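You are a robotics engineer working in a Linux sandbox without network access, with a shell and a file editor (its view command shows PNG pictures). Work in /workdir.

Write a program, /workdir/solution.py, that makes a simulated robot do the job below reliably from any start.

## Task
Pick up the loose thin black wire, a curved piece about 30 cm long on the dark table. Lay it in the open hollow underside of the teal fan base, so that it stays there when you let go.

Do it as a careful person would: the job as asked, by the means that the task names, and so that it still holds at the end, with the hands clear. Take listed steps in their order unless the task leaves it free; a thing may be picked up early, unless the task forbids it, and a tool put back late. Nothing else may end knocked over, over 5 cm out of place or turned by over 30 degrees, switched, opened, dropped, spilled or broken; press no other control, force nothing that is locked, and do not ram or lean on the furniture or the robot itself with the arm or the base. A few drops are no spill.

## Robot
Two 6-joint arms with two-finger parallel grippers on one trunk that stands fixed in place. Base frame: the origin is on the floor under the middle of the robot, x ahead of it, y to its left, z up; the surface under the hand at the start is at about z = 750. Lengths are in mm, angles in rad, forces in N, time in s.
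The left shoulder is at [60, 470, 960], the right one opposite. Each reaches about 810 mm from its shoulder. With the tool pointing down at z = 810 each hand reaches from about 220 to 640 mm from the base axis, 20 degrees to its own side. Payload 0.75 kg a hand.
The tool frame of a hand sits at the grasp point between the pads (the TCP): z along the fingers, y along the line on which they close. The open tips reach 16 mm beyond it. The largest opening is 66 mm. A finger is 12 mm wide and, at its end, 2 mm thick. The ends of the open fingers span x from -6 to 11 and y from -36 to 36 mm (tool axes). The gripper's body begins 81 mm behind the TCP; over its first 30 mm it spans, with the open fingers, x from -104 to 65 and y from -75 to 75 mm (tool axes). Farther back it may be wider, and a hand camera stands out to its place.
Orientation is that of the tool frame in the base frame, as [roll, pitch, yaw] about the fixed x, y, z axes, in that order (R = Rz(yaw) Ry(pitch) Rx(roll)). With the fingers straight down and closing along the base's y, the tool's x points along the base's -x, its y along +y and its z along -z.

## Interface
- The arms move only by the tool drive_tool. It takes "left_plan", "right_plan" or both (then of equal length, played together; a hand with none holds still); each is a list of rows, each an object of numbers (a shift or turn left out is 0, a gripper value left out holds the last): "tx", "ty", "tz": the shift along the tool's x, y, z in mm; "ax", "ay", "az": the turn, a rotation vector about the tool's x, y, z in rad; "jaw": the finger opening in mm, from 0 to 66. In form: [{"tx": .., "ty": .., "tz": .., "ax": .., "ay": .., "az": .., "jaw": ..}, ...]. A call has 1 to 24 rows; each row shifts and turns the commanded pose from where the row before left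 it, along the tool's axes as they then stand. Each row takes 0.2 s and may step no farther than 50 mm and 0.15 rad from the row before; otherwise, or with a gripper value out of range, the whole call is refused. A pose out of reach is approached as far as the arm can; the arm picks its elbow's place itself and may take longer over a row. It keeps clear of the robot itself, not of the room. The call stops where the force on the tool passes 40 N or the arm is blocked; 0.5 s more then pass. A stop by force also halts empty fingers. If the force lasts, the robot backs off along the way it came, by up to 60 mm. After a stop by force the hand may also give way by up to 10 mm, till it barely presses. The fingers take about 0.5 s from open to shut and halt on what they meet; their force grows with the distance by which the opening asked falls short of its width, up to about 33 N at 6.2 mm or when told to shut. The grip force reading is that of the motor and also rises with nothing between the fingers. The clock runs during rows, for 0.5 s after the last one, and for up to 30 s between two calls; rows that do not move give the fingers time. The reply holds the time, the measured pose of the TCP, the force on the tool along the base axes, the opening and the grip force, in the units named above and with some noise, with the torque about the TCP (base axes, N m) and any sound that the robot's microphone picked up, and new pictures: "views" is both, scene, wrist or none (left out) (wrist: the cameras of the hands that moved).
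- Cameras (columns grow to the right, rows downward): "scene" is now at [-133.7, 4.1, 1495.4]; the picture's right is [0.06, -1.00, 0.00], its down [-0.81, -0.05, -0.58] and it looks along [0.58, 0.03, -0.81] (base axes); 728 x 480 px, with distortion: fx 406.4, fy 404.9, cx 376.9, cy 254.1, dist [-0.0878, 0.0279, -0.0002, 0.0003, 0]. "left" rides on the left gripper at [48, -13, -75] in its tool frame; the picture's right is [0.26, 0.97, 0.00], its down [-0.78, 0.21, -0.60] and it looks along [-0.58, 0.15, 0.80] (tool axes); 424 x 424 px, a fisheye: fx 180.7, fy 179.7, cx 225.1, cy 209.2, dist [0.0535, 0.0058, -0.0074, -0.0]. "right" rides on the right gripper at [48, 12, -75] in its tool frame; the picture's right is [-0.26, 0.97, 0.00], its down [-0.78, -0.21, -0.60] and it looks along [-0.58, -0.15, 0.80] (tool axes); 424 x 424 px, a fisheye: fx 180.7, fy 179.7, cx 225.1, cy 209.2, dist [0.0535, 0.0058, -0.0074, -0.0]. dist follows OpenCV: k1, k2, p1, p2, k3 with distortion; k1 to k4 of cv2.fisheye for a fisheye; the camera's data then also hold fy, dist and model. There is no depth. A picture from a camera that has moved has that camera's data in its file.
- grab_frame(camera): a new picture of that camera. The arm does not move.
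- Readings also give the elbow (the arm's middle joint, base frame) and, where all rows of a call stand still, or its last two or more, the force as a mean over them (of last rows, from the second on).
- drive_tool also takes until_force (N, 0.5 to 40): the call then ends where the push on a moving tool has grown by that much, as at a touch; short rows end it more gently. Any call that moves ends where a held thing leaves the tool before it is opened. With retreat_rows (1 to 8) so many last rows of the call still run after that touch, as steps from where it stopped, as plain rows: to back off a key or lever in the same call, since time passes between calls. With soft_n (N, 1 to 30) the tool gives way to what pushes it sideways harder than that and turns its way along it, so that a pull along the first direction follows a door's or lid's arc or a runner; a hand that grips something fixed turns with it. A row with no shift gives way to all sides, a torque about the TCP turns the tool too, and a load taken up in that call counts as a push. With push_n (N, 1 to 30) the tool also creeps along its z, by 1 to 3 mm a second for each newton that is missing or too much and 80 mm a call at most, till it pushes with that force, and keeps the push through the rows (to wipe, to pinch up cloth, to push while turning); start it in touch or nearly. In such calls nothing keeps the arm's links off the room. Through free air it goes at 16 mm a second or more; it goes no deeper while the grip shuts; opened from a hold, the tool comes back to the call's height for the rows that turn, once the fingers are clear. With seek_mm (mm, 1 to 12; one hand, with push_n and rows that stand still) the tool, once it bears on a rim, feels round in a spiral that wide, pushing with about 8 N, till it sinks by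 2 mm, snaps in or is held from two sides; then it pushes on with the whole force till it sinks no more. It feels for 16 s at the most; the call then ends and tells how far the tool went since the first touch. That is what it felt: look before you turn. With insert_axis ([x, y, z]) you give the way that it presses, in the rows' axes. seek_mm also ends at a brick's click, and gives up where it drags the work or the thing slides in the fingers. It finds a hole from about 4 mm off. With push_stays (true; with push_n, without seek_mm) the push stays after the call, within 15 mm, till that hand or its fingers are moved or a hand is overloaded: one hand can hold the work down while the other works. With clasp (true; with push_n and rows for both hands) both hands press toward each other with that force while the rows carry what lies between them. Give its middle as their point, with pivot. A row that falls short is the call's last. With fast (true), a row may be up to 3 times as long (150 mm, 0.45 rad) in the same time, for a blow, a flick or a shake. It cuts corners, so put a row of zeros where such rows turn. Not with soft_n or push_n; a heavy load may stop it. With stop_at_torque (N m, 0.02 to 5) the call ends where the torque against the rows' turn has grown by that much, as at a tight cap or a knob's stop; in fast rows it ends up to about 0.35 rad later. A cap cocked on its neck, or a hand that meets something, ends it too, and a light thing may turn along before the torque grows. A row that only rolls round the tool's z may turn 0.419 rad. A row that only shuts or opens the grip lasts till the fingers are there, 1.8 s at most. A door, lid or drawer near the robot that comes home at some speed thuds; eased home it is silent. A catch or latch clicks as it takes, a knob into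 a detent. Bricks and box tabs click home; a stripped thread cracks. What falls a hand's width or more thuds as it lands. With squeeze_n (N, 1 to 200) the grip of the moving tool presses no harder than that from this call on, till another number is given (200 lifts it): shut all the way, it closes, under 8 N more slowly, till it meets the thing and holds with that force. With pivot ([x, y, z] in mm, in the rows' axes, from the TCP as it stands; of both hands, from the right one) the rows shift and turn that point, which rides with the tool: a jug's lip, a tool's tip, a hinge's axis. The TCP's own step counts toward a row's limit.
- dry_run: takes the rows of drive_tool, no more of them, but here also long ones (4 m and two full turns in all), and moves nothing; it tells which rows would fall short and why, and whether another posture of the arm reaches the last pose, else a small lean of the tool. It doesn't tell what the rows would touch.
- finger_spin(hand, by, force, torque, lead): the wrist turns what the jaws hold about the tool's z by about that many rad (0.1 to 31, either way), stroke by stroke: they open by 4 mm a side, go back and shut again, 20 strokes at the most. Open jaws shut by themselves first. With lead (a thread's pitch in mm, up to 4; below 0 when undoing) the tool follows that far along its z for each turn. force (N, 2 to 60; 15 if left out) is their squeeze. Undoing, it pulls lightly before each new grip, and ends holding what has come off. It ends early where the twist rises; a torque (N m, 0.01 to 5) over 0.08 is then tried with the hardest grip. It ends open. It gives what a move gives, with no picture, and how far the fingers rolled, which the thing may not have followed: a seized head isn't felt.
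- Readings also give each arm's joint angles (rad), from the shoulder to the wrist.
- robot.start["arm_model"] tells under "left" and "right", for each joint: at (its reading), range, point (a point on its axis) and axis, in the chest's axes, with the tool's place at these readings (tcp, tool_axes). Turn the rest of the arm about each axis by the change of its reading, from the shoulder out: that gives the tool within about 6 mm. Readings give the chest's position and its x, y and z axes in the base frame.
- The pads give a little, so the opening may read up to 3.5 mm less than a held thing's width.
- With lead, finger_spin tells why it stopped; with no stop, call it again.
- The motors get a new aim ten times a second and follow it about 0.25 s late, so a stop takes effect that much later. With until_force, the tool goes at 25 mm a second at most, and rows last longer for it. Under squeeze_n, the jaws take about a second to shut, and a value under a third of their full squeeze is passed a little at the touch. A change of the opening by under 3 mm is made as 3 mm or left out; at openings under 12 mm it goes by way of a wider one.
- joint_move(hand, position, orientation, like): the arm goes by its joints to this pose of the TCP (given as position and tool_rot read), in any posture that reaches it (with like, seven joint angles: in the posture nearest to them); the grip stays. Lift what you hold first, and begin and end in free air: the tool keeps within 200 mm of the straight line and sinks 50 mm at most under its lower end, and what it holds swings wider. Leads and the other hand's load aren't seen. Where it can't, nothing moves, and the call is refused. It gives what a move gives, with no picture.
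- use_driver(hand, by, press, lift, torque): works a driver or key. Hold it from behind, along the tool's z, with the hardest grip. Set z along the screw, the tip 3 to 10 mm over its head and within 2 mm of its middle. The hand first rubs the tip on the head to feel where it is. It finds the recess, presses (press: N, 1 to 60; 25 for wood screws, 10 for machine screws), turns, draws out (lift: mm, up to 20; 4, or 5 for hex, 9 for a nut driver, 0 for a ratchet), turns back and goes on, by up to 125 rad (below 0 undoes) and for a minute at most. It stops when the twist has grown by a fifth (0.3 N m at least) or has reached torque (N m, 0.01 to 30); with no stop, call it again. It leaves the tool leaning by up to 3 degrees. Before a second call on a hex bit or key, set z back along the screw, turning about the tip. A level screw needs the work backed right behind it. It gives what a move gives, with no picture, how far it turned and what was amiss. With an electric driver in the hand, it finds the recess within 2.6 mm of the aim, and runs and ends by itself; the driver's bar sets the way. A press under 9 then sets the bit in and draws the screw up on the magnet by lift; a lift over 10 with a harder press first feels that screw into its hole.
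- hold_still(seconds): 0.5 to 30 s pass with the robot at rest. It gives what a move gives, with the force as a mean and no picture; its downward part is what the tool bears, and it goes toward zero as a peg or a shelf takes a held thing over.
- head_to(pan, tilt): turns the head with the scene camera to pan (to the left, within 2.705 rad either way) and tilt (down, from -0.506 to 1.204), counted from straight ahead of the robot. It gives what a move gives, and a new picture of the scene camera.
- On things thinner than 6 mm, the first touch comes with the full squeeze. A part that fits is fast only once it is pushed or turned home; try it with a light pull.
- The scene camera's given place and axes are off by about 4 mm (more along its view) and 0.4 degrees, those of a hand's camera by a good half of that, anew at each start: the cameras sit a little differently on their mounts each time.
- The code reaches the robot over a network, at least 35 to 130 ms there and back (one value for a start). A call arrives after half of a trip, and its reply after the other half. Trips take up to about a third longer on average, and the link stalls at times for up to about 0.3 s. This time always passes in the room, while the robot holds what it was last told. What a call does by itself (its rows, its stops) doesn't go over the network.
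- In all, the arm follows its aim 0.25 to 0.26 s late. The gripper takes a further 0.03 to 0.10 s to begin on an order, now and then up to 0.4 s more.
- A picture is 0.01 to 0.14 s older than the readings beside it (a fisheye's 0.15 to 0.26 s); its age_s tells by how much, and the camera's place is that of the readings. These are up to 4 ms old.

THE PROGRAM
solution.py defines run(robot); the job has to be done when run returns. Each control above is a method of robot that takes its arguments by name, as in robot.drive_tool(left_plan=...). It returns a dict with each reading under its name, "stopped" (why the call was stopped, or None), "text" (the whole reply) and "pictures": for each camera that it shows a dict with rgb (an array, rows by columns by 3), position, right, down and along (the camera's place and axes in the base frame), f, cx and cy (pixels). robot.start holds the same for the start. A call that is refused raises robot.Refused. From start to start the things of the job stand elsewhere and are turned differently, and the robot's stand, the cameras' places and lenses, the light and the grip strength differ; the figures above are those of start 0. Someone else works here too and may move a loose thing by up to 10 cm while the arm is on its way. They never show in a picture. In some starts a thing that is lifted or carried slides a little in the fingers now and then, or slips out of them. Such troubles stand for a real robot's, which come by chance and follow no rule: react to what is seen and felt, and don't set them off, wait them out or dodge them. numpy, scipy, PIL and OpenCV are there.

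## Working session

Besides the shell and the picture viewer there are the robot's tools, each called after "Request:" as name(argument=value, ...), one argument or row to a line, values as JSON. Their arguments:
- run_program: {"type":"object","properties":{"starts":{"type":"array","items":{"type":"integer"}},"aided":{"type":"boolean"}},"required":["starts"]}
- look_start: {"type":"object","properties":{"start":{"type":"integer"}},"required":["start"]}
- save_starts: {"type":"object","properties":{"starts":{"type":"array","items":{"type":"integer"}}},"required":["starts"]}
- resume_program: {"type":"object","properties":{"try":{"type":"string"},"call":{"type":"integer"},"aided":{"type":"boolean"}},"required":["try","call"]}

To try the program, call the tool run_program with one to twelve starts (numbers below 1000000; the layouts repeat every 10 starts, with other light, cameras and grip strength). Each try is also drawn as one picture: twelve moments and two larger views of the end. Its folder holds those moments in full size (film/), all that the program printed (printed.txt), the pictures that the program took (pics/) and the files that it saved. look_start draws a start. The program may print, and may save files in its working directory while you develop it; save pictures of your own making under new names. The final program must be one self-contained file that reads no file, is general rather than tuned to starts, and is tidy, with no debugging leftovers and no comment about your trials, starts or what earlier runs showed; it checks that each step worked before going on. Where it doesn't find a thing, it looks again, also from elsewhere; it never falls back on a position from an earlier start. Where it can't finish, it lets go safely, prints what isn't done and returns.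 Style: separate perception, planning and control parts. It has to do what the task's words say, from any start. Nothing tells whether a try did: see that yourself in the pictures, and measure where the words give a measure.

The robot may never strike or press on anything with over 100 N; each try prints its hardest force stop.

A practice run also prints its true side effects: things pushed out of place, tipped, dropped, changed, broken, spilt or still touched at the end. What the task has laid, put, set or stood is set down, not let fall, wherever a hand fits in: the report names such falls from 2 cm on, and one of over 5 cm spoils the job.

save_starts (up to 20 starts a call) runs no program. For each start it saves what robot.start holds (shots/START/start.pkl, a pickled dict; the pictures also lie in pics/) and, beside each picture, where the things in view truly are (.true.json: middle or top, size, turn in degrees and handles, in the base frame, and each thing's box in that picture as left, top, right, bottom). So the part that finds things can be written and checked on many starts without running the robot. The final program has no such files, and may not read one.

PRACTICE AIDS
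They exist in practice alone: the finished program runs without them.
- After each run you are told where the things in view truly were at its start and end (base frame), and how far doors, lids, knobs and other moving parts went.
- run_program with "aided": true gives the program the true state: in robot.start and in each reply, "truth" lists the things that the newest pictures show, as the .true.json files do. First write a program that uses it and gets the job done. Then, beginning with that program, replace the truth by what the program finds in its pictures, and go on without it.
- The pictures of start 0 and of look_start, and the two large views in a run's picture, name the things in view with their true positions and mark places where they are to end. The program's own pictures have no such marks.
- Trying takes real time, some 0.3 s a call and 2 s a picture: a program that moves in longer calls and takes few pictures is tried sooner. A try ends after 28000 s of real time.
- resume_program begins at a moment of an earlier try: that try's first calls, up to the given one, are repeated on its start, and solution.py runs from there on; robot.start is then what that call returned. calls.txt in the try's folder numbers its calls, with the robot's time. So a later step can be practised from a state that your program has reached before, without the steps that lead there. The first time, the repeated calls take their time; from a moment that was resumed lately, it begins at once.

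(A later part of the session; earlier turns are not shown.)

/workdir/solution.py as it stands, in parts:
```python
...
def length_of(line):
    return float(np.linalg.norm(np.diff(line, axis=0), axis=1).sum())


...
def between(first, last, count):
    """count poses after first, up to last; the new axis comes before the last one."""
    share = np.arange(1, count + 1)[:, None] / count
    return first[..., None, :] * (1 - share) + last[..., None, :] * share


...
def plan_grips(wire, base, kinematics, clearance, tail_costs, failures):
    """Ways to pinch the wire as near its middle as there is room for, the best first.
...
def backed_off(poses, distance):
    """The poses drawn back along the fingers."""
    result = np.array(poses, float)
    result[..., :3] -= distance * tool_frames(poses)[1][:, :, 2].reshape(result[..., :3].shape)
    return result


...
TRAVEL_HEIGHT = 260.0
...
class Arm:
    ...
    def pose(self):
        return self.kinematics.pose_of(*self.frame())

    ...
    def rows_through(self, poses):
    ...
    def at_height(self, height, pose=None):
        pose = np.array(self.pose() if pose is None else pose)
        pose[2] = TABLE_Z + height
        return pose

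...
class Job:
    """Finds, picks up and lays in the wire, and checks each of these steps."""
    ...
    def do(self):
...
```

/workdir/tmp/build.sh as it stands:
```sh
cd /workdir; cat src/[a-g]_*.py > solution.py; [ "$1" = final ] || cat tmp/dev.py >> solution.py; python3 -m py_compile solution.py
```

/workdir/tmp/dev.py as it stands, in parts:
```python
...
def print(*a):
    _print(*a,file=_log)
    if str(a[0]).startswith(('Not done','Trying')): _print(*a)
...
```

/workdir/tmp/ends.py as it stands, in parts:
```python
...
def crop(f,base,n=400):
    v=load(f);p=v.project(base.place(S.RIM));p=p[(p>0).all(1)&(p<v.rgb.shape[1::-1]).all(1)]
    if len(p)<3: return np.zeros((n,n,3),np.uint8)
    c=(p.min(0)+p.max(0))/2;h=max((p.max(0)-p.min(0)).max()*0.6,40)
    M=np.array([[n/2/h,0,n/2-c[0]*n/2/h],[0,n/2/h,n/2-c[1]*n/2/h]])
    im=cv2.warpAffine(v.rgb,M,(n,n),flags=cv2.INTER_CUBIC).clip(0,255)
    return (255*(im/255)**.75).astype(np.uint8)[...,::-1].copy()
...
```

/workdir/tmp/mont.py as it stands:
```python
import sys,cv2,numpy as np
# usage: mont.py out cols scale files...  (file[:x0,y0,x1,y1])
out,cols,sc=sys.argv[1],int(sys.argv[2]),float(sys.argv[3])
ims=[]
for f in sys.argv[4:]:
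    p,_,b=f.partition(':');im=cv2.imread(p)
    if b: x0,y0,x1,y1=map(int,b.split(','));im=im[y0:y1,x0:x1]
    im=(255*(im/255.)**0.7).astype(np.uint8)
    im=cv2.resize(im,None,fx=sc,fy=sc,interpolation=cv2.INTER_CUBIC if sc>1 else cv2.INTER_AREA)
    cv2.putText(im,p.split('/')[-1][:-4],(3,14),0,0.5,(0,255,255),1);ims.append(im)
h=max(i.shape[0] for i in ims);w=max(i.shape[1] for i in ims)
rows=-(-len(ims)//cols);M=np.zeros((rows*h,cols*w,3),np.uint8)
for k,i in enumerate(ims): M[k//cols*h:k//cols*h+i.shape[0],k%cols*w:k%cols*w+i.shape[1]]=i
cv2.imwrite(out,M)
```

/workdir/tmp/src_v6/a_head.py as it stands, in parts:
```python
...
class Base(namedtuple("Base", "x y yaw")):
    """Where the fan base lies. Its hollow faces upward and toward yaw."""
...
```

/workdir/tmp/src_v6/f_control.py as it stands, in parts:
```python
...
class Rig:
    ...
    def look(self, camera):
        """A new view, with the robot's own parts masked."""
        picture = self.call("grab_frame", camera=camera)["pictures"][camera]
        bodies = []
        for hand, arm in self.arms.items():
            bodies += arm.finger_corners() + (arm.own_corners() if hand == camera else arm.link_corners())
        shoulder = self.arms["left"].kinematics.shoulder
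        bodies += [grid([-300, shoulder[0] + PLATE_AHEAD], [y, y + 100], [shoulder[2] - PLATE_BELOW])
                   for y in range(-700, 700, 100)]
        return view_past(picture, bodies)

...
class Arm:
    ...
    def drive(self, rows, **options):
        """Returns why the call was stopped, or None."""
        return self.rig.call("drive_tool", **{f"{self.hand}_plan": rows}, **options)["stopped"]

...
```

View /workdir/tmp/m.png

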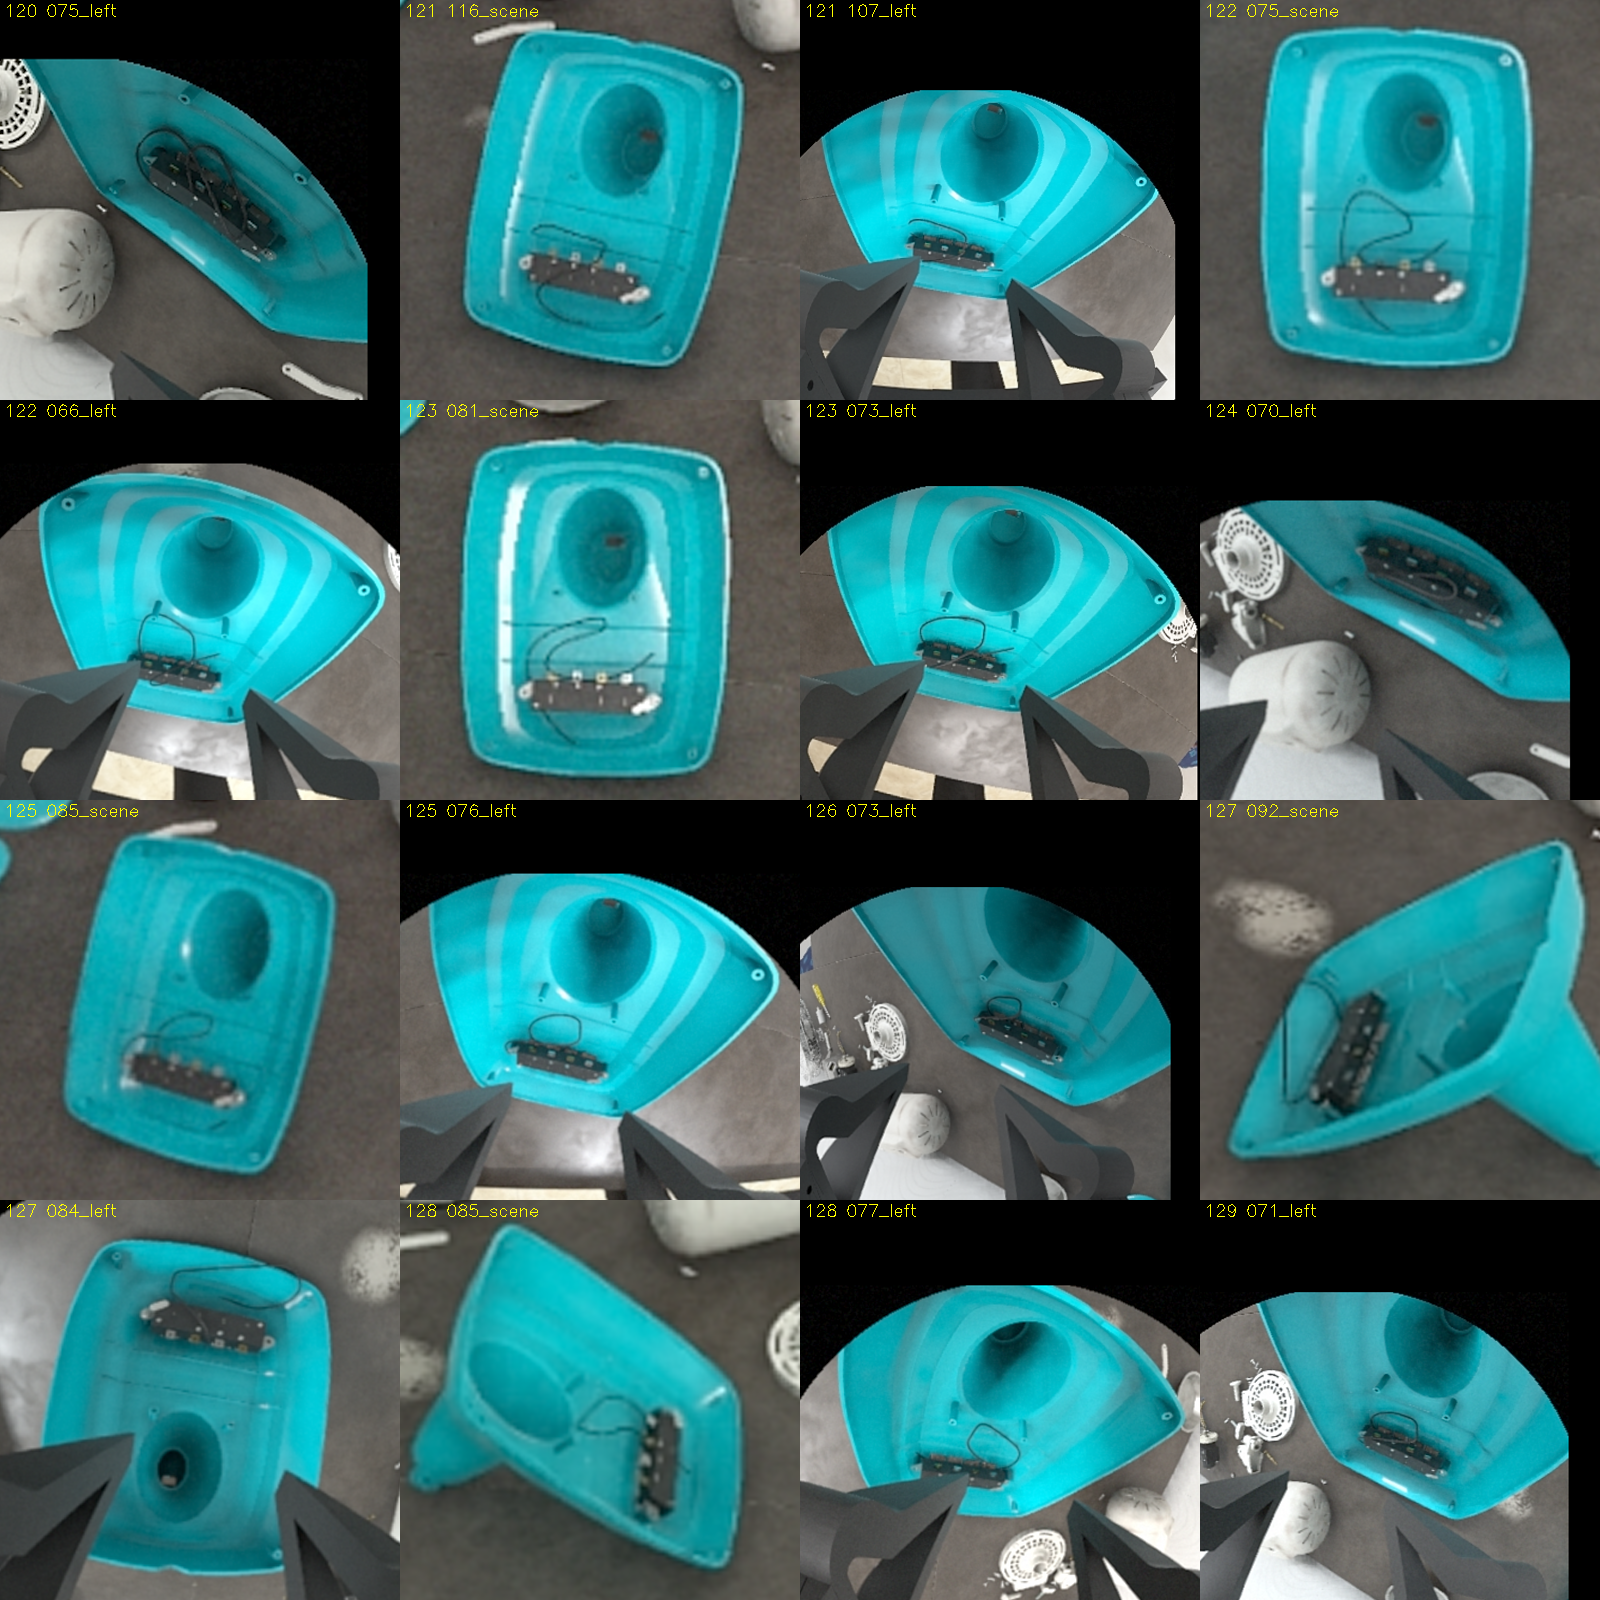

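```bash
cd /workdir; P=runs/036_start127/pics; python3 tmp/mont.py tmp/m.png 3 1.3 $P/029_left.png $P/057_left.png $P/063_left.png $P/079_left.png $P/082_left.png $P/084_left.png; awk '{print $2, $4}' runs/036_start127/calls.txt | tr '\n' ' ' | sed 's/drive_tool/d/g;s/grab_frame/G/g'; for f in 029 057 063 079 082 083 084; do head -c 150 $P/${f}_left.json; echo; done
```

```text
2.3 d 5.5 d 6.7 head_to 6.8 G 16.7 head_to 16.8 G 19.8 d 21.0 d 21.1 G 21.6 dry_run 21.6 dry_run 21.7 dry_run 21.8 dry_run 21.9 dry_run 21.9 dry_run 22.0 dry_run 22.1 dry_run 22.1 dry_run 23.3 d 26.5 d 27.9 d 28.0 G 30.0 d 30.1 G 31.3 d 31.4 G 32.5 d 34.2 d 36.5 d 37.9 d 40.4 d 41.7 d 44.1 d 45.7 d 46.4 d 47.2 d 48.0 d 49.6 d 53.2 d 53.2 G 54.0 d 54.8 d 55.6 d 64.9 d 66.8 d 67.6 d 68.4 d 69.2 d 69.2 G 71.6 d 72.3 d 73.1 d 73.9 d 74.0 G 76.2 d 78.2 d 80.5 d 82.7 d 84.9 d 87.1 d 88.7 d 89.5 d 91.4 d 92.6 d 94.4 d 96.2 d 96.2 G 97.8 d 97.9 G 98.1 G 98.2 G 100.0 d 101.8 d 103.5 d 106.3 d 109.7 d 109.8 G {"position": [248.8, 216.8, 859.2], "right": [-0.9568, 0.2907, 0.007], "down": [0.2361, 0.7628, 0.6019], "along": [0.1696, 0.5776, -0.7985], "f": 180.
{"position": [403.0, 217.8, 1225.5], "right": [0.9091, 0.2283, 0.3485], "down": [-0.2354, -0.4087, 0.8818], "along": [0.3437, -0.8836, -0.3179], "f": 
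{"position": [419.8, 210.9, 1155.7], "right": [0.9811, 0.1524, 0.1197], "down": [-0.0182, -0.5427, 0.8398], "along": [0.1929, -0.826, -0.5296], "f": 1
{"position": [424.2, 208.9, 1035.7], "right": [0.9908, 0.1348, -0.0141], "down": [0.0932, -0.6024, 0.7928], "along": [0.0983, -0.7868, -0.6094], "f": 
{"position": [424.5, 208.5, 1039.0], "right": [0.9908, 0.1348, -0.0102], "down": [0.09, -0.6025, 0.7931], "along": [0.1008, -0.7867, -0.6091], "f": 18
{"position": [424.5, 208.5, 1039.1], "right": [0.9908, 0.1348, -0.01], "down": [0.0899, -0.6024, 0.7931], "along": [0.1008, -0.7867, -0.609], "f": 180
{"position": [424.5, 208.5, 1039.2], "right": [0.9908, 0.1347, -0.0099], "down": [0.0898, -0.6023, 0.7932], "along": [0.1009, -0.7868, -0.6089], "f": 
```

View /workdir/tmp/m.png

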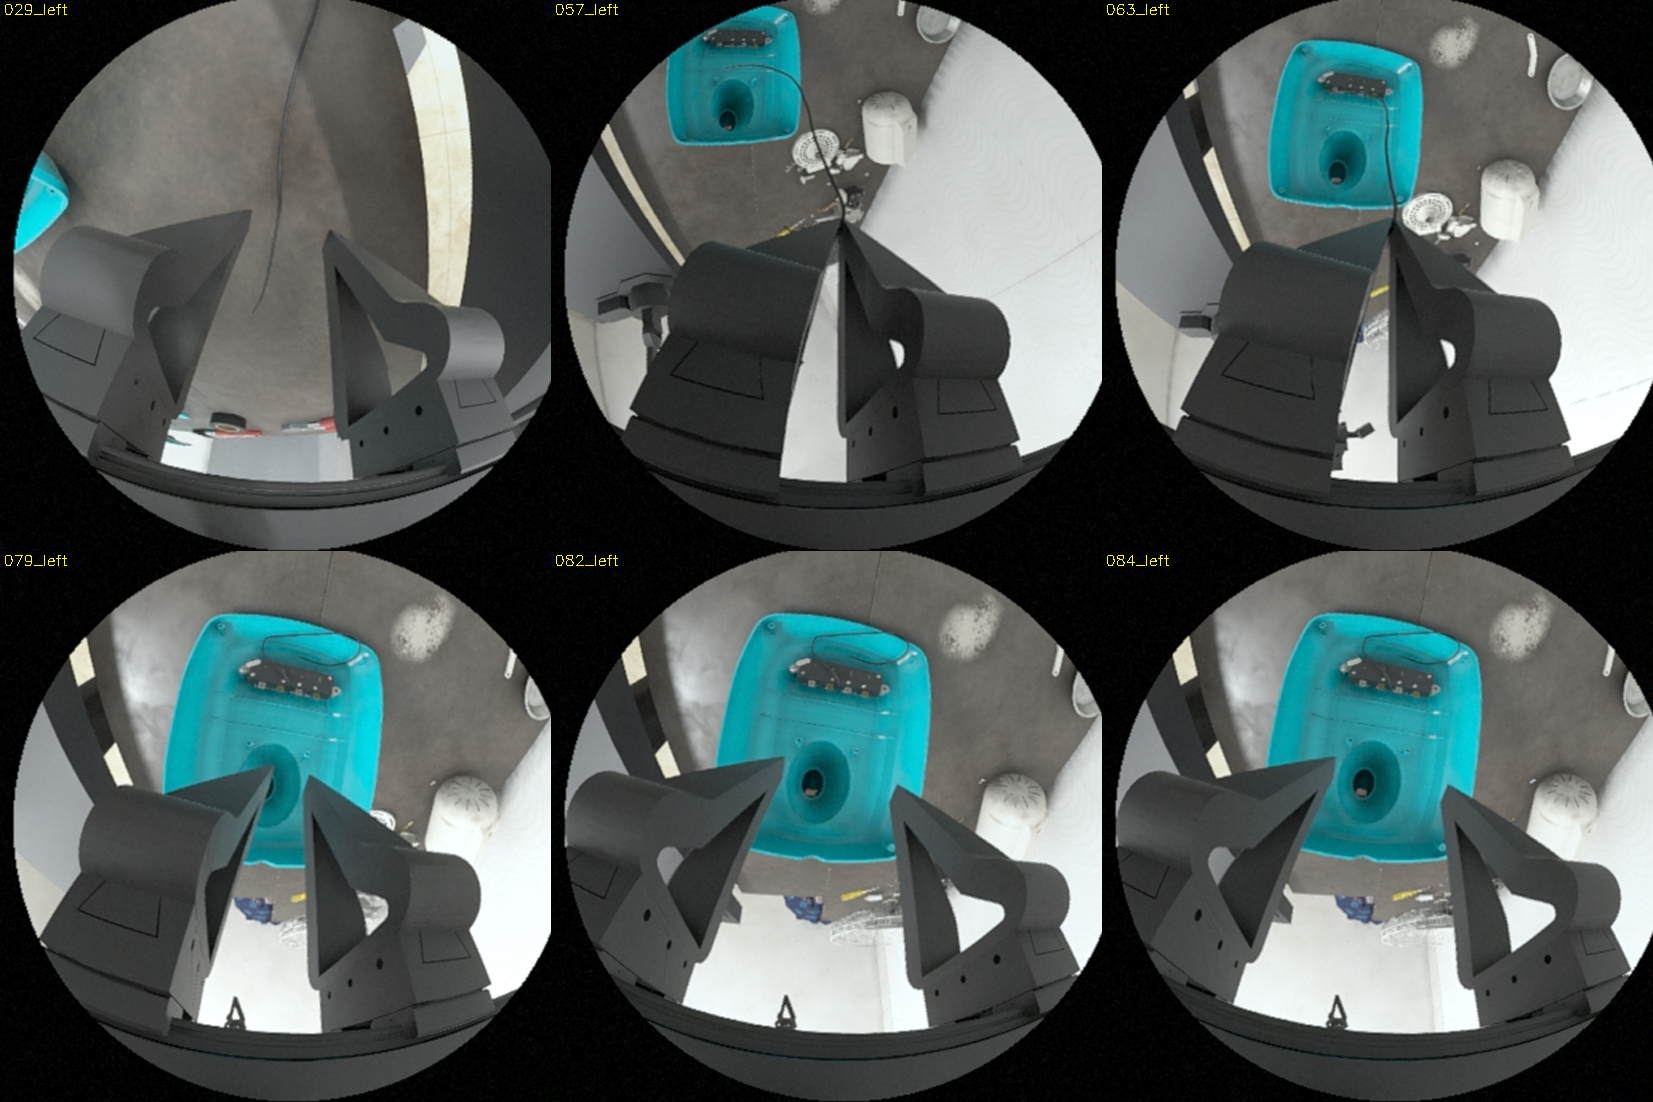

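```bash
cd /workdir; grep -h GRIP runs/0[12][0-9]_start*7/log.txt runs/03*_start*7/log.txt 2>/dev/null | cut -c1-150 | tail -20; sh tmp/build.sh
```

```text
GRIP [261.83 280.96 750.     0.     0.    -2.13] (np.float64(291.46172431110693), np.float64(1.0)) 1.0
GRIP [265.04 280.01 750.     0.     0.     1.02] (np.float64(291.5935950907912), np.float64(-1.0)) -1.0
GRIP [256.33 252.49 750.    -0.    -0.    -2.94] (np.float64(248.44525136995898), np.float64(-1.0)) -1.0
GRIP [249.48 255.03 750.     0.     0.    -2.04] (np.float64(260.9312724832167), -1) {1: np.float64(0.5645476527832765), -1: np.float64(0.0)}
GRIP [244.34 233.64 750.     0.     0.    -1.95] (np.float64(236.17560850770738), -1) {1: np.float64(0.5401882024309845), -1: np.float64(0.0)}
GRIP [254.77 260.72 750.     0.     0.    -2.07] (np.float64(273.002432761514), -1) {1: np.float64(0.21906060545930295), -1: np.float64(0.0)}
GRIP [ 2.6148e+02  2.4966e+02  7.5000e+02  0.0000e+00 -0.0000e+00 -7.0000e-02] (np.float64(212.70843079842587), -1) {1: np.float64(0.17706173990513463
GRIP [ 2.4064e+02  2.2082e+02  7.5000e+02  1.6000e-01  3.7000e-01 -1.9900e+00] (np.float64(219.27250777818642), -1) {1: np.float64(0.9696002108735904)
GRIP [257.28 264.29 750.     0.     0.     0.94] (np.float64(278.15375447614025), 1) {1: np.float64(0.5737627429293344), -1: np.float64(0.0)}
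GRIP [ 2.3445e+02  2.0836e+02  7.5000e+02  2.0000e-01  3.4000e-01 -2.1000e+00] (np.float64(207.89070163792834), -1) {1: np.float64(1.0144443980749145)
```

Request:
run_program(
  starts=[7,17,27,37,47,57,67,127],
  aided=true,
)

```text
start 7: the program ran to its end; ended at 118 s after 75 calls; force stops 0; side effects: none; picture: runs/037_start7/film.png
truly, at the start (base frame, mm): black wire middle [250.0, 183.0, 751.0]; fan base middle [428.0, 46.0, 785.0], turned 83.0 degrees; speed switch middle [442.0, 132.0, 789.0], turned 83.0 degrees; front cover middle [628.0, -144.0, 765.0], turned -74.0 degrees; swing knob middle [616.0, -235.0, 758.0], turned -95.0 degrees
truly, at the end (base frame, mm): black wire middle [442.0, 125.0, 787.0]; fan base middle [428.0, 46.0, 785.0], turned 83.0 degrees; pliers middle [321.0, 592.0, 758.0], turned 0.0 degrees; insulating tape middle [490.0, 560.0, 759.0], turned -90.0 degrees; yellow screwdriver middle [574.0, -468.0, 758.0], turned -51.0 degrees; capacitor middle [619.0, -492.0, 761.0], turned -14.0 degrees; paint brush middle [560.0, 655.0, 757.0], turned 7.0 degrees
truly, parts that move: low key slides from 0 (shut) to 6 (open) mm: -0 at the start, -0 to -0 on the way, -0 at the end; medium key slides from 0 (shut) to 6 (open) mm: -0 at the start, -0 to -0 on the way, -0 at the end; off key slides from 0 (shut) to 6 (open) mm: -0 at the start, -0 to -0 on the way, -0 at the end; high key slides from 0 (shut) to 6 (open) mm: -0 at the start, -0 to -0 on the way, -0 at the end

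start 17: the program ran to its end; ended at 116 s after 77 calls; force stops 0; side effects: none; picture: runs/037_start17/film.png
truly, at the start (base frame, mm): black wire middle [250.0, 183.0, 751.0]; fan base middle [428.0, 46.0, 785.0], turned 83.0 degrees; speed switch middle [442.0, 132.0, 789.0], turned 83.0 degrees
truly, at the end (base frame, mm): black wire middle [456.0, 158.0, 769.0]; fan base middle [428.0, 46.0, 785.0], turned 83.0 degrees; pliers middle [321.0, 592.0, 758.0], turned 0.0 degrees; insulating tape middle [490.0, 560.0, 759.0], turned -90.0 degrees; yellow screwdriver middle [574.0, -468.0, 758.0], turned -51.0 degrees; capacitor middle [619.0, -492.0, 761.0], turned -14.0 degrees; paint brush middle [560.0, 655.0, 757.0], turned 7.0 degrees

start 27: the program ran to its end; ended at 120 s after 84 calls; force stops 0; side effects: none; picture: runs/037_start27/film.png
truly, at the start (base frame, mm): black wire middle [250.0, 183.0, 751.0]; fan base middle [428.0, 46.0, 785.0], turned 83.0 degrees; speed switch middle [442.0, 132.0, 789.0], turned 83.0 degrees
truly, at the end (base frame, mm): black wire middle [436.0, 138.0, 781.0]; fan base middle [428.0, 46.0, 785.0], turned 83.0 degrees; pliers middle [321.0, 592.0, 758.0], turned 0.0 degrees; insulating tape middle [490.0, 560.0, 759.0], turned -90.0 degrees; yellow screwdriver middle [574.0, -468.0, 758.0], turned -51.0 degrees; capacitor middle [619.0, -492.0, 761.0], turned -14.0 degrees; paint brush middle [560.0, 655.0, 757.0], turned 7.0 degrees
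truly, parts that move: low key slides from 0 (shut) to 6 (open) mm: -0 at the start, -0 to -0 on the way, -0 at the end; medium key slides from 0 (shut) to 6 (open) mm: -0 at the start, -0 to -0 on the way, -0 at the end; off key slides from 0 (shut) to 6 (open) mm: -0 at the start, -0 to -0 on the way, -0 at the end; high key slides from 0 (shut) to 6 (open) mm: -0 at the start, -0 to -0 on the way, -0 at the end

start 37: the program ran to its end; ended at 103 s after 71 calls; force stops 0; side effects: none; picture: runs/037_start37/film.png
truly, at the start (base frame, mm): black wire middle [250.0, 183.0, 751.0]; fan base middle [428.0, 46.0, 785.0], turned 83.0 degrees; speed switch middle [442.0, 132.0, 789.0], turned 83.0 degrees; pliers middle [321.0, 592.0, 758.0], turned 0.0 degrees; insulating tape middle [490.0, 560.0, 759.0], turned -90.0 degrees
truly, at the end (base frame, mm): black wire middle [454.0, 161.0, 769.0]; fan base middle [428.0, 46.0, 785.0], turned 83.0 degrees; pliers middle [321.0, 592.0, 758.0], turned 0.0 degrees; insulating tape middle [490.0, 560.0, 759.0], turned -90.0 degrees; yellow screwdriver middle [574.0, -468.0, 758.0], turned -51.0 degrees; capacitor middle [619.0, -492.0, 761.0], turned -14.0 degrees; paint brush middle [560.0, 655.0, 757.0], turned 7.0 degrees; capacitor lead middle [678.0, -486.0, 755.0]
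Not done: the wire is not known to lie in the fan base, because a piece too short to be gripped hangs over the rim.

start 47: the program ran to its end; ended at 101 s after 78 calls; force stops 0; side effects: none; picture: runs/037_start47/film.png
truly, at the start (base frame, mm): black wire middle [250.0, 183.0, 751.0]; fan base middle [428.0, 46.0, 785.0], turned 83.0 degrees; speed switch middle [442.0, 132.0, 789.0], turned 83.0 degrees; insulating tape middle [490.0, 560.0, 759.0], turned -90.0 degrees; front cover middle [628.0, -144.0, 765.0], turned -74.0 degrees; pliers middle [321.0, 592.0, 758.0], turned 0.0 degrees; swing knob middle [616.0, -235.0, 758.0], turned -95.0 degrees
truly, at the end (base frame, mm): black wire middle [417.0, 122.0, 786.0]; fan base middle [428.0, 46.0, 785.0], turned 83.0 degrees; pliers middle [321.0, 592.0, 758.0], turned 0.0 degrees; insulating tape middle [490.0, 560.0, 759.0], turned -90.0 degrees; yellow screwdriver middle [574.0, -468.0, 758.0], turned -51.0 degrees; capacitor middle [619.0, -492.0, 761.0], turned -14.0 degrees; paint brush middle [560.0, 655.0, 757.0], turned 7.0 degrees
truly, parts that move: off key slides from 0 (shut) to 6 (open) mm: -0 at the start, -0 to -0 on the way, -0 at the end; medium key slides from 0 (shut) to 6 (open) mm: -0 at the start, -0 to -0 on the way, -0 at the end; high key slides from 0 (shut) to 6 (open) mm: -0 at the start, -0 to -0 on the way, -0 at the end; low key slides from 0 (shut) to 6 (open) mm: -0 at the start, -0 to -0 on the way, -0 at the end

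start 57: the program ran to its end; ended at 129 s after 83 calls; force stops 0; side effects: none; picture: runs/037_start57/film.png
truly, at the start (base frame, mm): black wire middle [250.0, 183.0, 751.0]; fan base middle [428.0, 46.0, 785.0], turned 83.0 degrees; speed switch middle [442.0, 132.0, 789.0], turned 83.0 degrees; front cover middle [628.0, -144.0, 765.0], turned -74.0 degrees; swing knob middle [616.0, -235.0, 758.0], turned -95.0 degrees
truly, at the end (base frame, mm): black wire middle [454.0, 158.0, 770.0]; fan base middle [428.0, 46.0, 785.0], turned 83.0 degrees; pliers middle [321.0, 592.0, 758.0], turned 0.0 degrees; insulating tape middle [490.0, 560.0, 759.0], turned -90.0 degrees; yellow screwdriver middle [574.0, -468.0, 758.0], turned -51.0 degrees; capacitor middle [619.0, -492.0, 761.0], turned -14.0 degrees; paint brush middle [560.0, 655.0, 757.0], turned 7.0 degrees
truly, parts that move: off key slides from 0 (shut) to 6 (open) mm: -0 at the start, -0 to -0 on the way, -0 at the end
Not done: the wire is not known to lie in the fan base, because a piece too short to be gripped hangs over the rim.

start 67: the program ran to its end; ended at 110 s after 85 calls; force stops 0; side effects: none; picture: runs/037_start67/film.png
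truly, at the start (base frame, mm): black wire middle [250.0, 183.0, 751.0]; fan base middle [428.0, 46.0, 785.0], turned 83.0 degrees; speed switch middle [442.0, 132.0, 789.0], turned 83.0 degrees
truly, at the end (base frame, mm): black wire middle [451.0, 110.0, 806.0]; fan base middle [428.0, 46.0, 785.0], turned 83.0 degrees; pliers middle [321.0, 592.0, 758.0], turned 0.0 degrees; insulating tape middle [490.0, 560.0, 759.0], turned -90.0 degrees; yellow screwdriver middle [574.0, -468.0, 758.0], turned -51.0 degrees; capacitor middle [619.0, -492.0, 761.0], turned -14.0 degrees; paint brush middle [560.0, 655.0, 757.0], turned 7.0 degrees
truly, parts that move: low key slides from 0 (shut) to 6 (open) mm: -0 at the start, -0 to -0 on the way, -0 at the end; medium key slides from 0 (shut) to 6 (open) mm: -0 at the start, -0 to -0 on the way, -0 at the end; off key slides from 0 (shut) to 6 (open) mm: -0 at the start, -0 to -0 on the way, -0 at the end; high key slides from 0 (shut) to 6 (open) mm: -0 at the start, -0 to -0 on the way, -0 at the end

start 127: the program ran to its end; ended at 109 s after 82 calls; force stops 0; side effects: none; picture: runs/037_start127/film.png
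truly, at the start (base frame, mm): black wire middle [250.0, 183.0, 751.0]; fan base middle [428.0, 46.0, 785.0], turned 83.0 degrees; speed switch middle [442.0, 132.0, 789.0], turned 83.0 degrees
truly, at the end (base frame, mm): black wire middle [448.0, 147.0, 780.0]; fan base middle [428.0, 46.0, 785.0], turned 83.0 degrees; pliers middle [321.0, 592.0, 758.0], turned 0.0 degrees; insulating tape middle [490.0, 560.0, 759.0], turned -90.0 degrees; yellow screwdriver middle [574.0, -468.0, 758.0], turned -51.0 degrees; capacitor middle [619.0, -492.0, 761.0], turned -14.0 degrees; paint brush middle [560.0, 655.0, 757.0], turned 7.0 degrees
truly, parts that move: low key slides from 0 (shut) to 6 (open) mm: -0 at the start, -0 to -0 on the way, -0 at the end; medium key slides from 0 (shut) to 6 (open) mm: -0 at the start, -0 to -0 on the way, -0 at the end; off key slides from 0 (shut) to 6 (open) mm: -0 at the start, -0 to -0 on the way, -0 at the end; high key slides from 0 (shut) to 6 (open) mm: -0 at the start, -0 to -0 on the way, -0 at the end
```

```bash
cd /workdir; export OMP_NUM_THREADS=1 OPENBLAS_NUM_THREADS=1; for s in 7 17 27 37 47 57 67 127; do echo $s $(grep GRIP runs/037_start$s/log.txt | sed 's/np.float64//g' | cut -c1-150) $(grep OFFSET runs/037_start$s/log.txt | tail -2 | head -1); grep "TRUE look" runs/037_start$s/log.txt | tail -2 | head -1 | cut -c1-150; done; python3 - <<'EOF'
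import sys,glob,os,cv2,numpy as np
sys.path.insert(0,'tmp');import ends as E
base=E.S.Base(428,46,np.radians(83));t=[]
for s in (7,17,27,37,47,57,67,127):
    fs=sorted(glob.glob(f'runs/037_start{s}/pics/*_left.png'))
    for f in (fs[-5],fs[-1]):
        im=E.crop(f,base,380);cv2.putText(im,f'{s} {os.path.basename(f)[:-4]}',(4,16),0,.55,(0,255,255),1);t.append(im)
cv2.imwrite('tmp/m.png',np.vstack([np.hstack(t[i:i+4]) for i in range(0,16,4)]))
EOF
```

```text
7 GRIP [253.79 261.4 750. 0. 0. -2.1 ] ((260.9995046251268), -1) {1: (1.1027263679076755), -1: (0.0)} OFFSET (array([-2.9, 4.2, -6.4]), array([ 1.9, -2.8, -0.9]))
TRUE look 14 left [442.0, 125.0, 787.0] local [80, -4, 37] [[88, -59, 30], [111, -10, 1], [96, 41, 14], [6, 22, 65]] 77.0 base [428.0, 46.0, 785.0] 83
17 GRIP [255.92 271.7 750. 0. 0. 1.02] ((285.10636768551916), 1) {1: (1.0188793998617554), -1: (0.0)} OFFSET (array([ 5.1, -7.9, -8.5]), array([ 1.7, -3.5, -0.4]))
TRUE look 14 left [456.0, 158.0, 769.0] local [115, -14, 19] [[127, -72, 26], [144, -60, 24], [126, 42, 1], [67, -5, 41]] 51.0 base [428.0, 46.0, 785.
27 GRIP [254.83 269.05 750. 0. 0. -2.11] ((272.44497607040523), -1) {1: (0.783437010583679), -1: (0.0)} OFFSET (array([ 3.3, -0.9, -11.7]), array([ 1.8, -3.1, -0.1]))
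TRUE look 14 left [436.0, 138.0, 781.0] local [92, 3, 31] [[103, -59, 26], [100, 73, 35], [85, 61, 23], [98, -60, 36]] 73.0 base [428.0, 46.0, 785.0] 
37 GRIP [251.08 273.14 750. 0. 0. 1. ] ((279.3286111116815), 1) {1: (0.7001694781187675), -1: (0.0)} OFFSET (array([ -5.1, -10.2, -5.9]), array([ 1.9, -3.3, 0.2]))
TRUE look 14 left [454.0, 161.0, 769.0] local [117, -12, 19] [[136, -64, 20], [156, -46, 23], [124, 43, 1], [70, -18, 41]] 52.0 base [428.0, 46.0, 785
47 GRIP [2.3169e+02 2.0314e+02 7.5000e+02 2.3000e-01 3.3000e-01 9.6000e-01] ((207.2022867188348), 1) {1: (1.154276965898287), -1: (0.0)} OFFSET (array([-3.9, -4.4, -5.2]), array([ 1.6, -3.3, -0.5]))
TRUE look 14 left [417.0, 122.0, 786.0] local [74, 20, 36] [[71, -56, 35], [116, 10, 5], [91, 49, 19], [46, 36, 57]] 71.0 base [428.0, 46.0, 785.0] 83
57 GRIP [253.26 254.76 750. 0. 0. 1.09] ((266.73429484012917), 1) {1: (0.9339051014891728), -1: (0.0)} OFFSET (array([12. , -3.1, -3.6]), array([ 2. , -3.3, -0.1]))
TRUE look 14 left [454.0, 158.0, 770.0] local [114, -12, 20] [[133, -62, 19], [152, -45, 21], [119, 44, 2], [65, -4, 40]] 51.0 base [428.0, 46.0, 785.
67 GRIP [259.52 271.23 750. 0. 0. -2.11] ((279.3839808579897), -1) {1: (0.7618620464026309), -1: (0.0)} OFFSET (array([ 7.7, 6.6, -10.6]), array([ 1.5, -3.3, -0.5]))
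TRUE look 14 left [451.0, 110.0, 806.0] local [66, -15, 56] [[63, -74, 62], [81, -54, 48], [61, 38, 54], [10, 13, 60]] 74.0 base [428.0, 46.0, 785.0] 
127 GRIP [259.15 271.42 750. 0. 0. -2.11] ((284.9662803866338), -1) {1: (1.0356996386723036), -1: (0.0)} OFFSET (array([ 4. , 1.6, -8.5]), array([ 2.1, -3.1, 0. ]))
TRUE look 14 left [448.0, 147.0, 780.0] local [103, -8, 30] [[100, -71, 35], [117, -67, 20], [121, 40, 12], [65, 36, 65]] 65.0 base [428.0, 46.0, 785.
```

View /workdir/tmp/m.png

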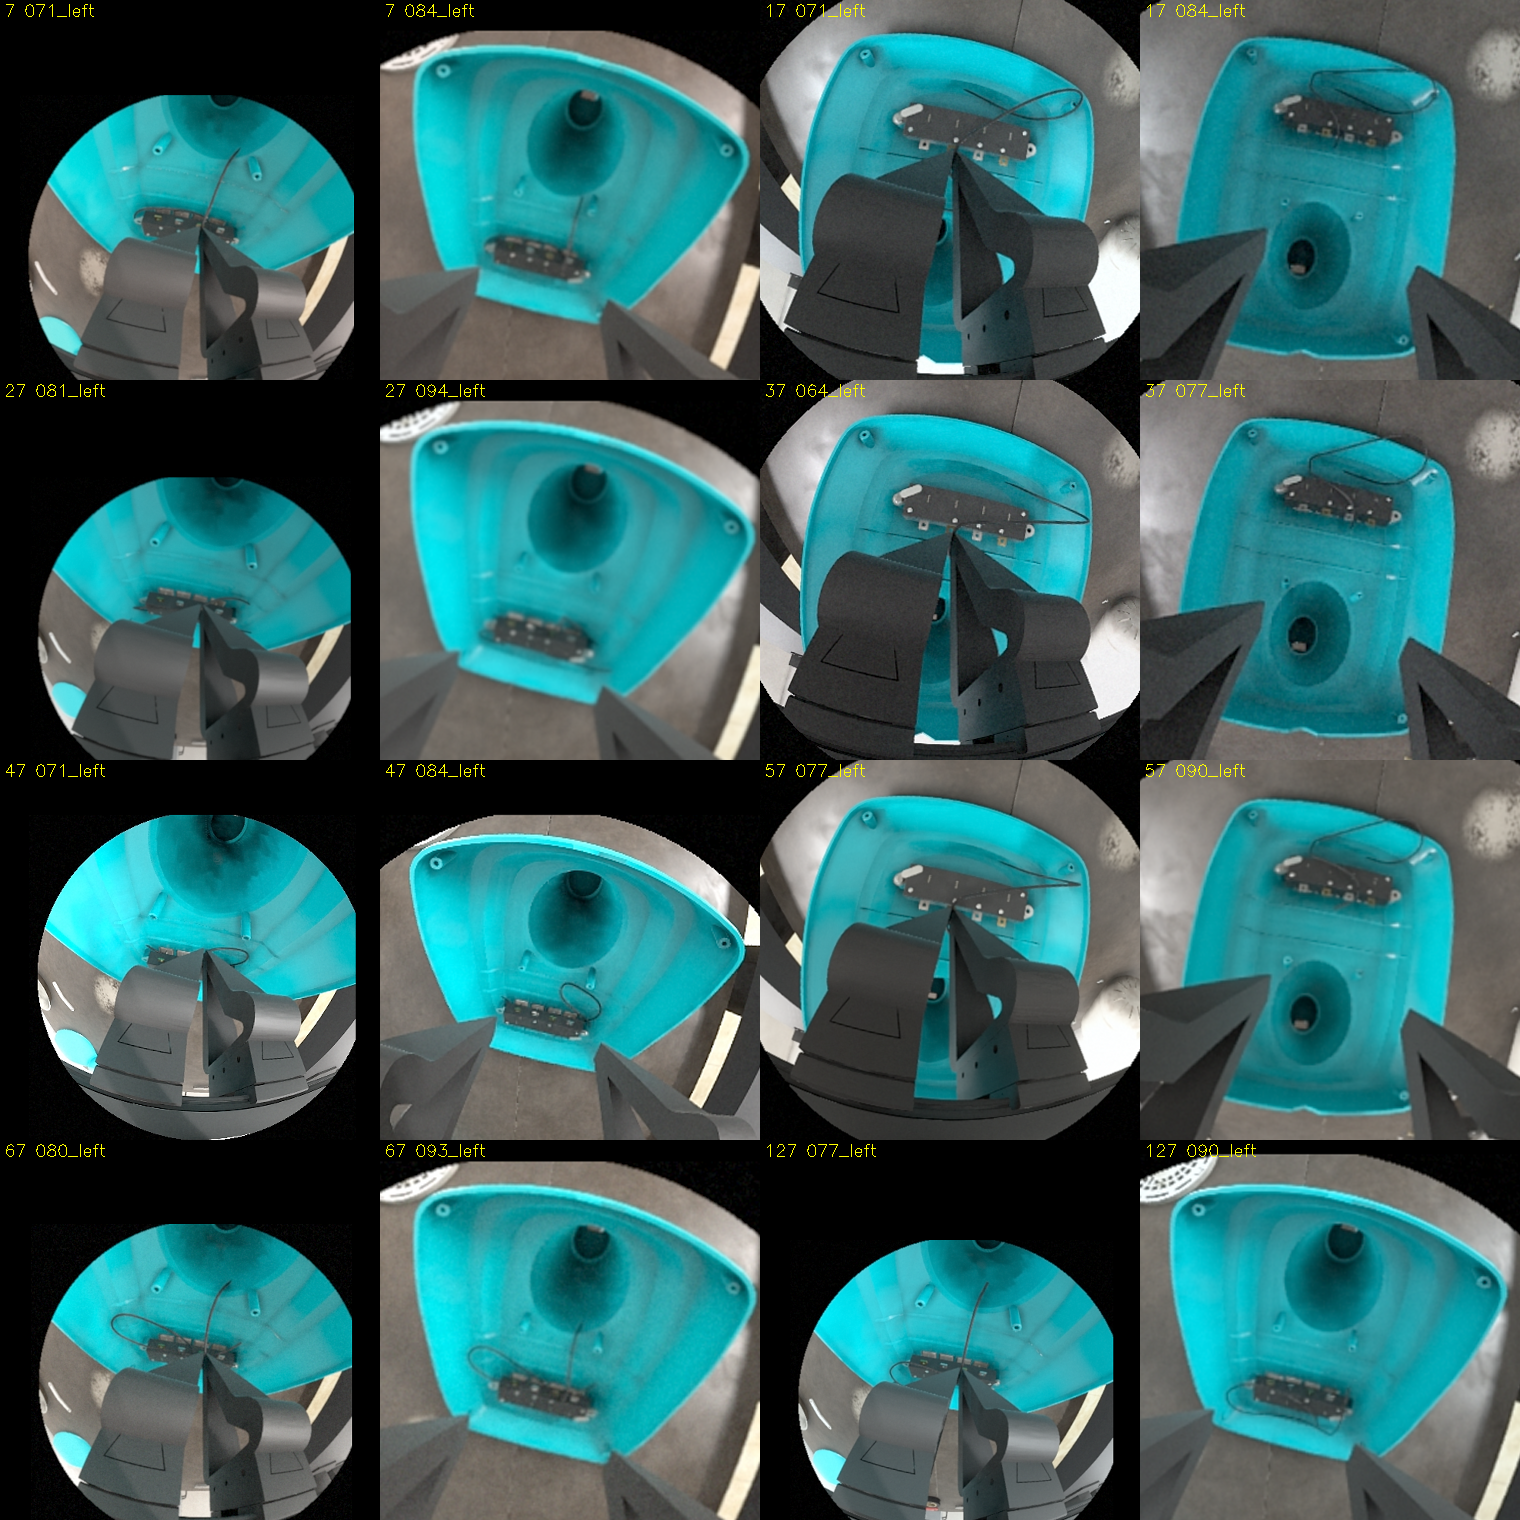

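```bash
cd /workdir; cat src/[a-g]_*.py > solution.py; cat >> solution.py <<'EOF'


def choose_grip(self, wire):
    grips = plan_grips(wire, self.base, self.arm.kinematics, self.clearance, self.tail_costs, 0)
    print("shoulder", self.arm.kinematics.shoulder.round(), "len", round(length_of(wire.line)), wire.line[::14, :2].round().astype(int).tolist())
    out = []
    for k, grip in enumerate(grips[:45]):
        deeper = grip.pose - [4.0, 0.0, 6.0, 0.0, 0.0, 0.0]
        goals = [self.arm.at_height(TRAVEL_HEIGHT, grip.pose), backed_off(deeper, 110.0), deeper]
        poses = between(np.vstack([self.arm.pose(), goals[:-1]]), np.array(goals), 6).reshape(-1, 6)
        text = self.rig.robot.dry_run(**{"left_plan": self.arm.rows_through(poses)})["text"]
        ok = "fall short" not in text
        out.append(f"{grip.hang:.0f}/{grip.pose[0]:.0f}/{np.sign(grip.pose[3]) * np.hypot(*grip.pose[3:5]):.1f}/{grip.pose[5]:.1f}{'+' if ok else 'X'}")
        if not ok and not any('X' in o for o in out[:-1]): print(text[:330])
    print(" ".join(out))
    raise SystemExit
Job.choose_grip = choose_grip
def run(robot):
    try:
        Job(robot).do()
    except SystemExit:
        pass
EOF
python3 -m py_compile solution.py; for l in 0 1 2 3 4 5 6 8 9; do echo $l $(grep -h GRIP runs/02[0-9]_start*$l/log.txt runs/03*_start*$l/log.txt 2>/dev/null | grep -o "float64([0-9]*\." | grep -o "[0-9][0-9][0-9]" | tail -14 | tr '\n' ' '); done
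```

```text
0 213 243 231 219 188 290 267 287 288 290 272 195 206 207
1 171 213 248 243 240 177 167 171 171
2 189 182 267 182 213 194
3 176 219 260 170 177
4 195 194 189 188 200 219 225 194 219 188 219 194 194 195
5 201 171 195 188 194
6 194 183 213 182 177
8 185 219 200
9 194 189 290 218 176
```

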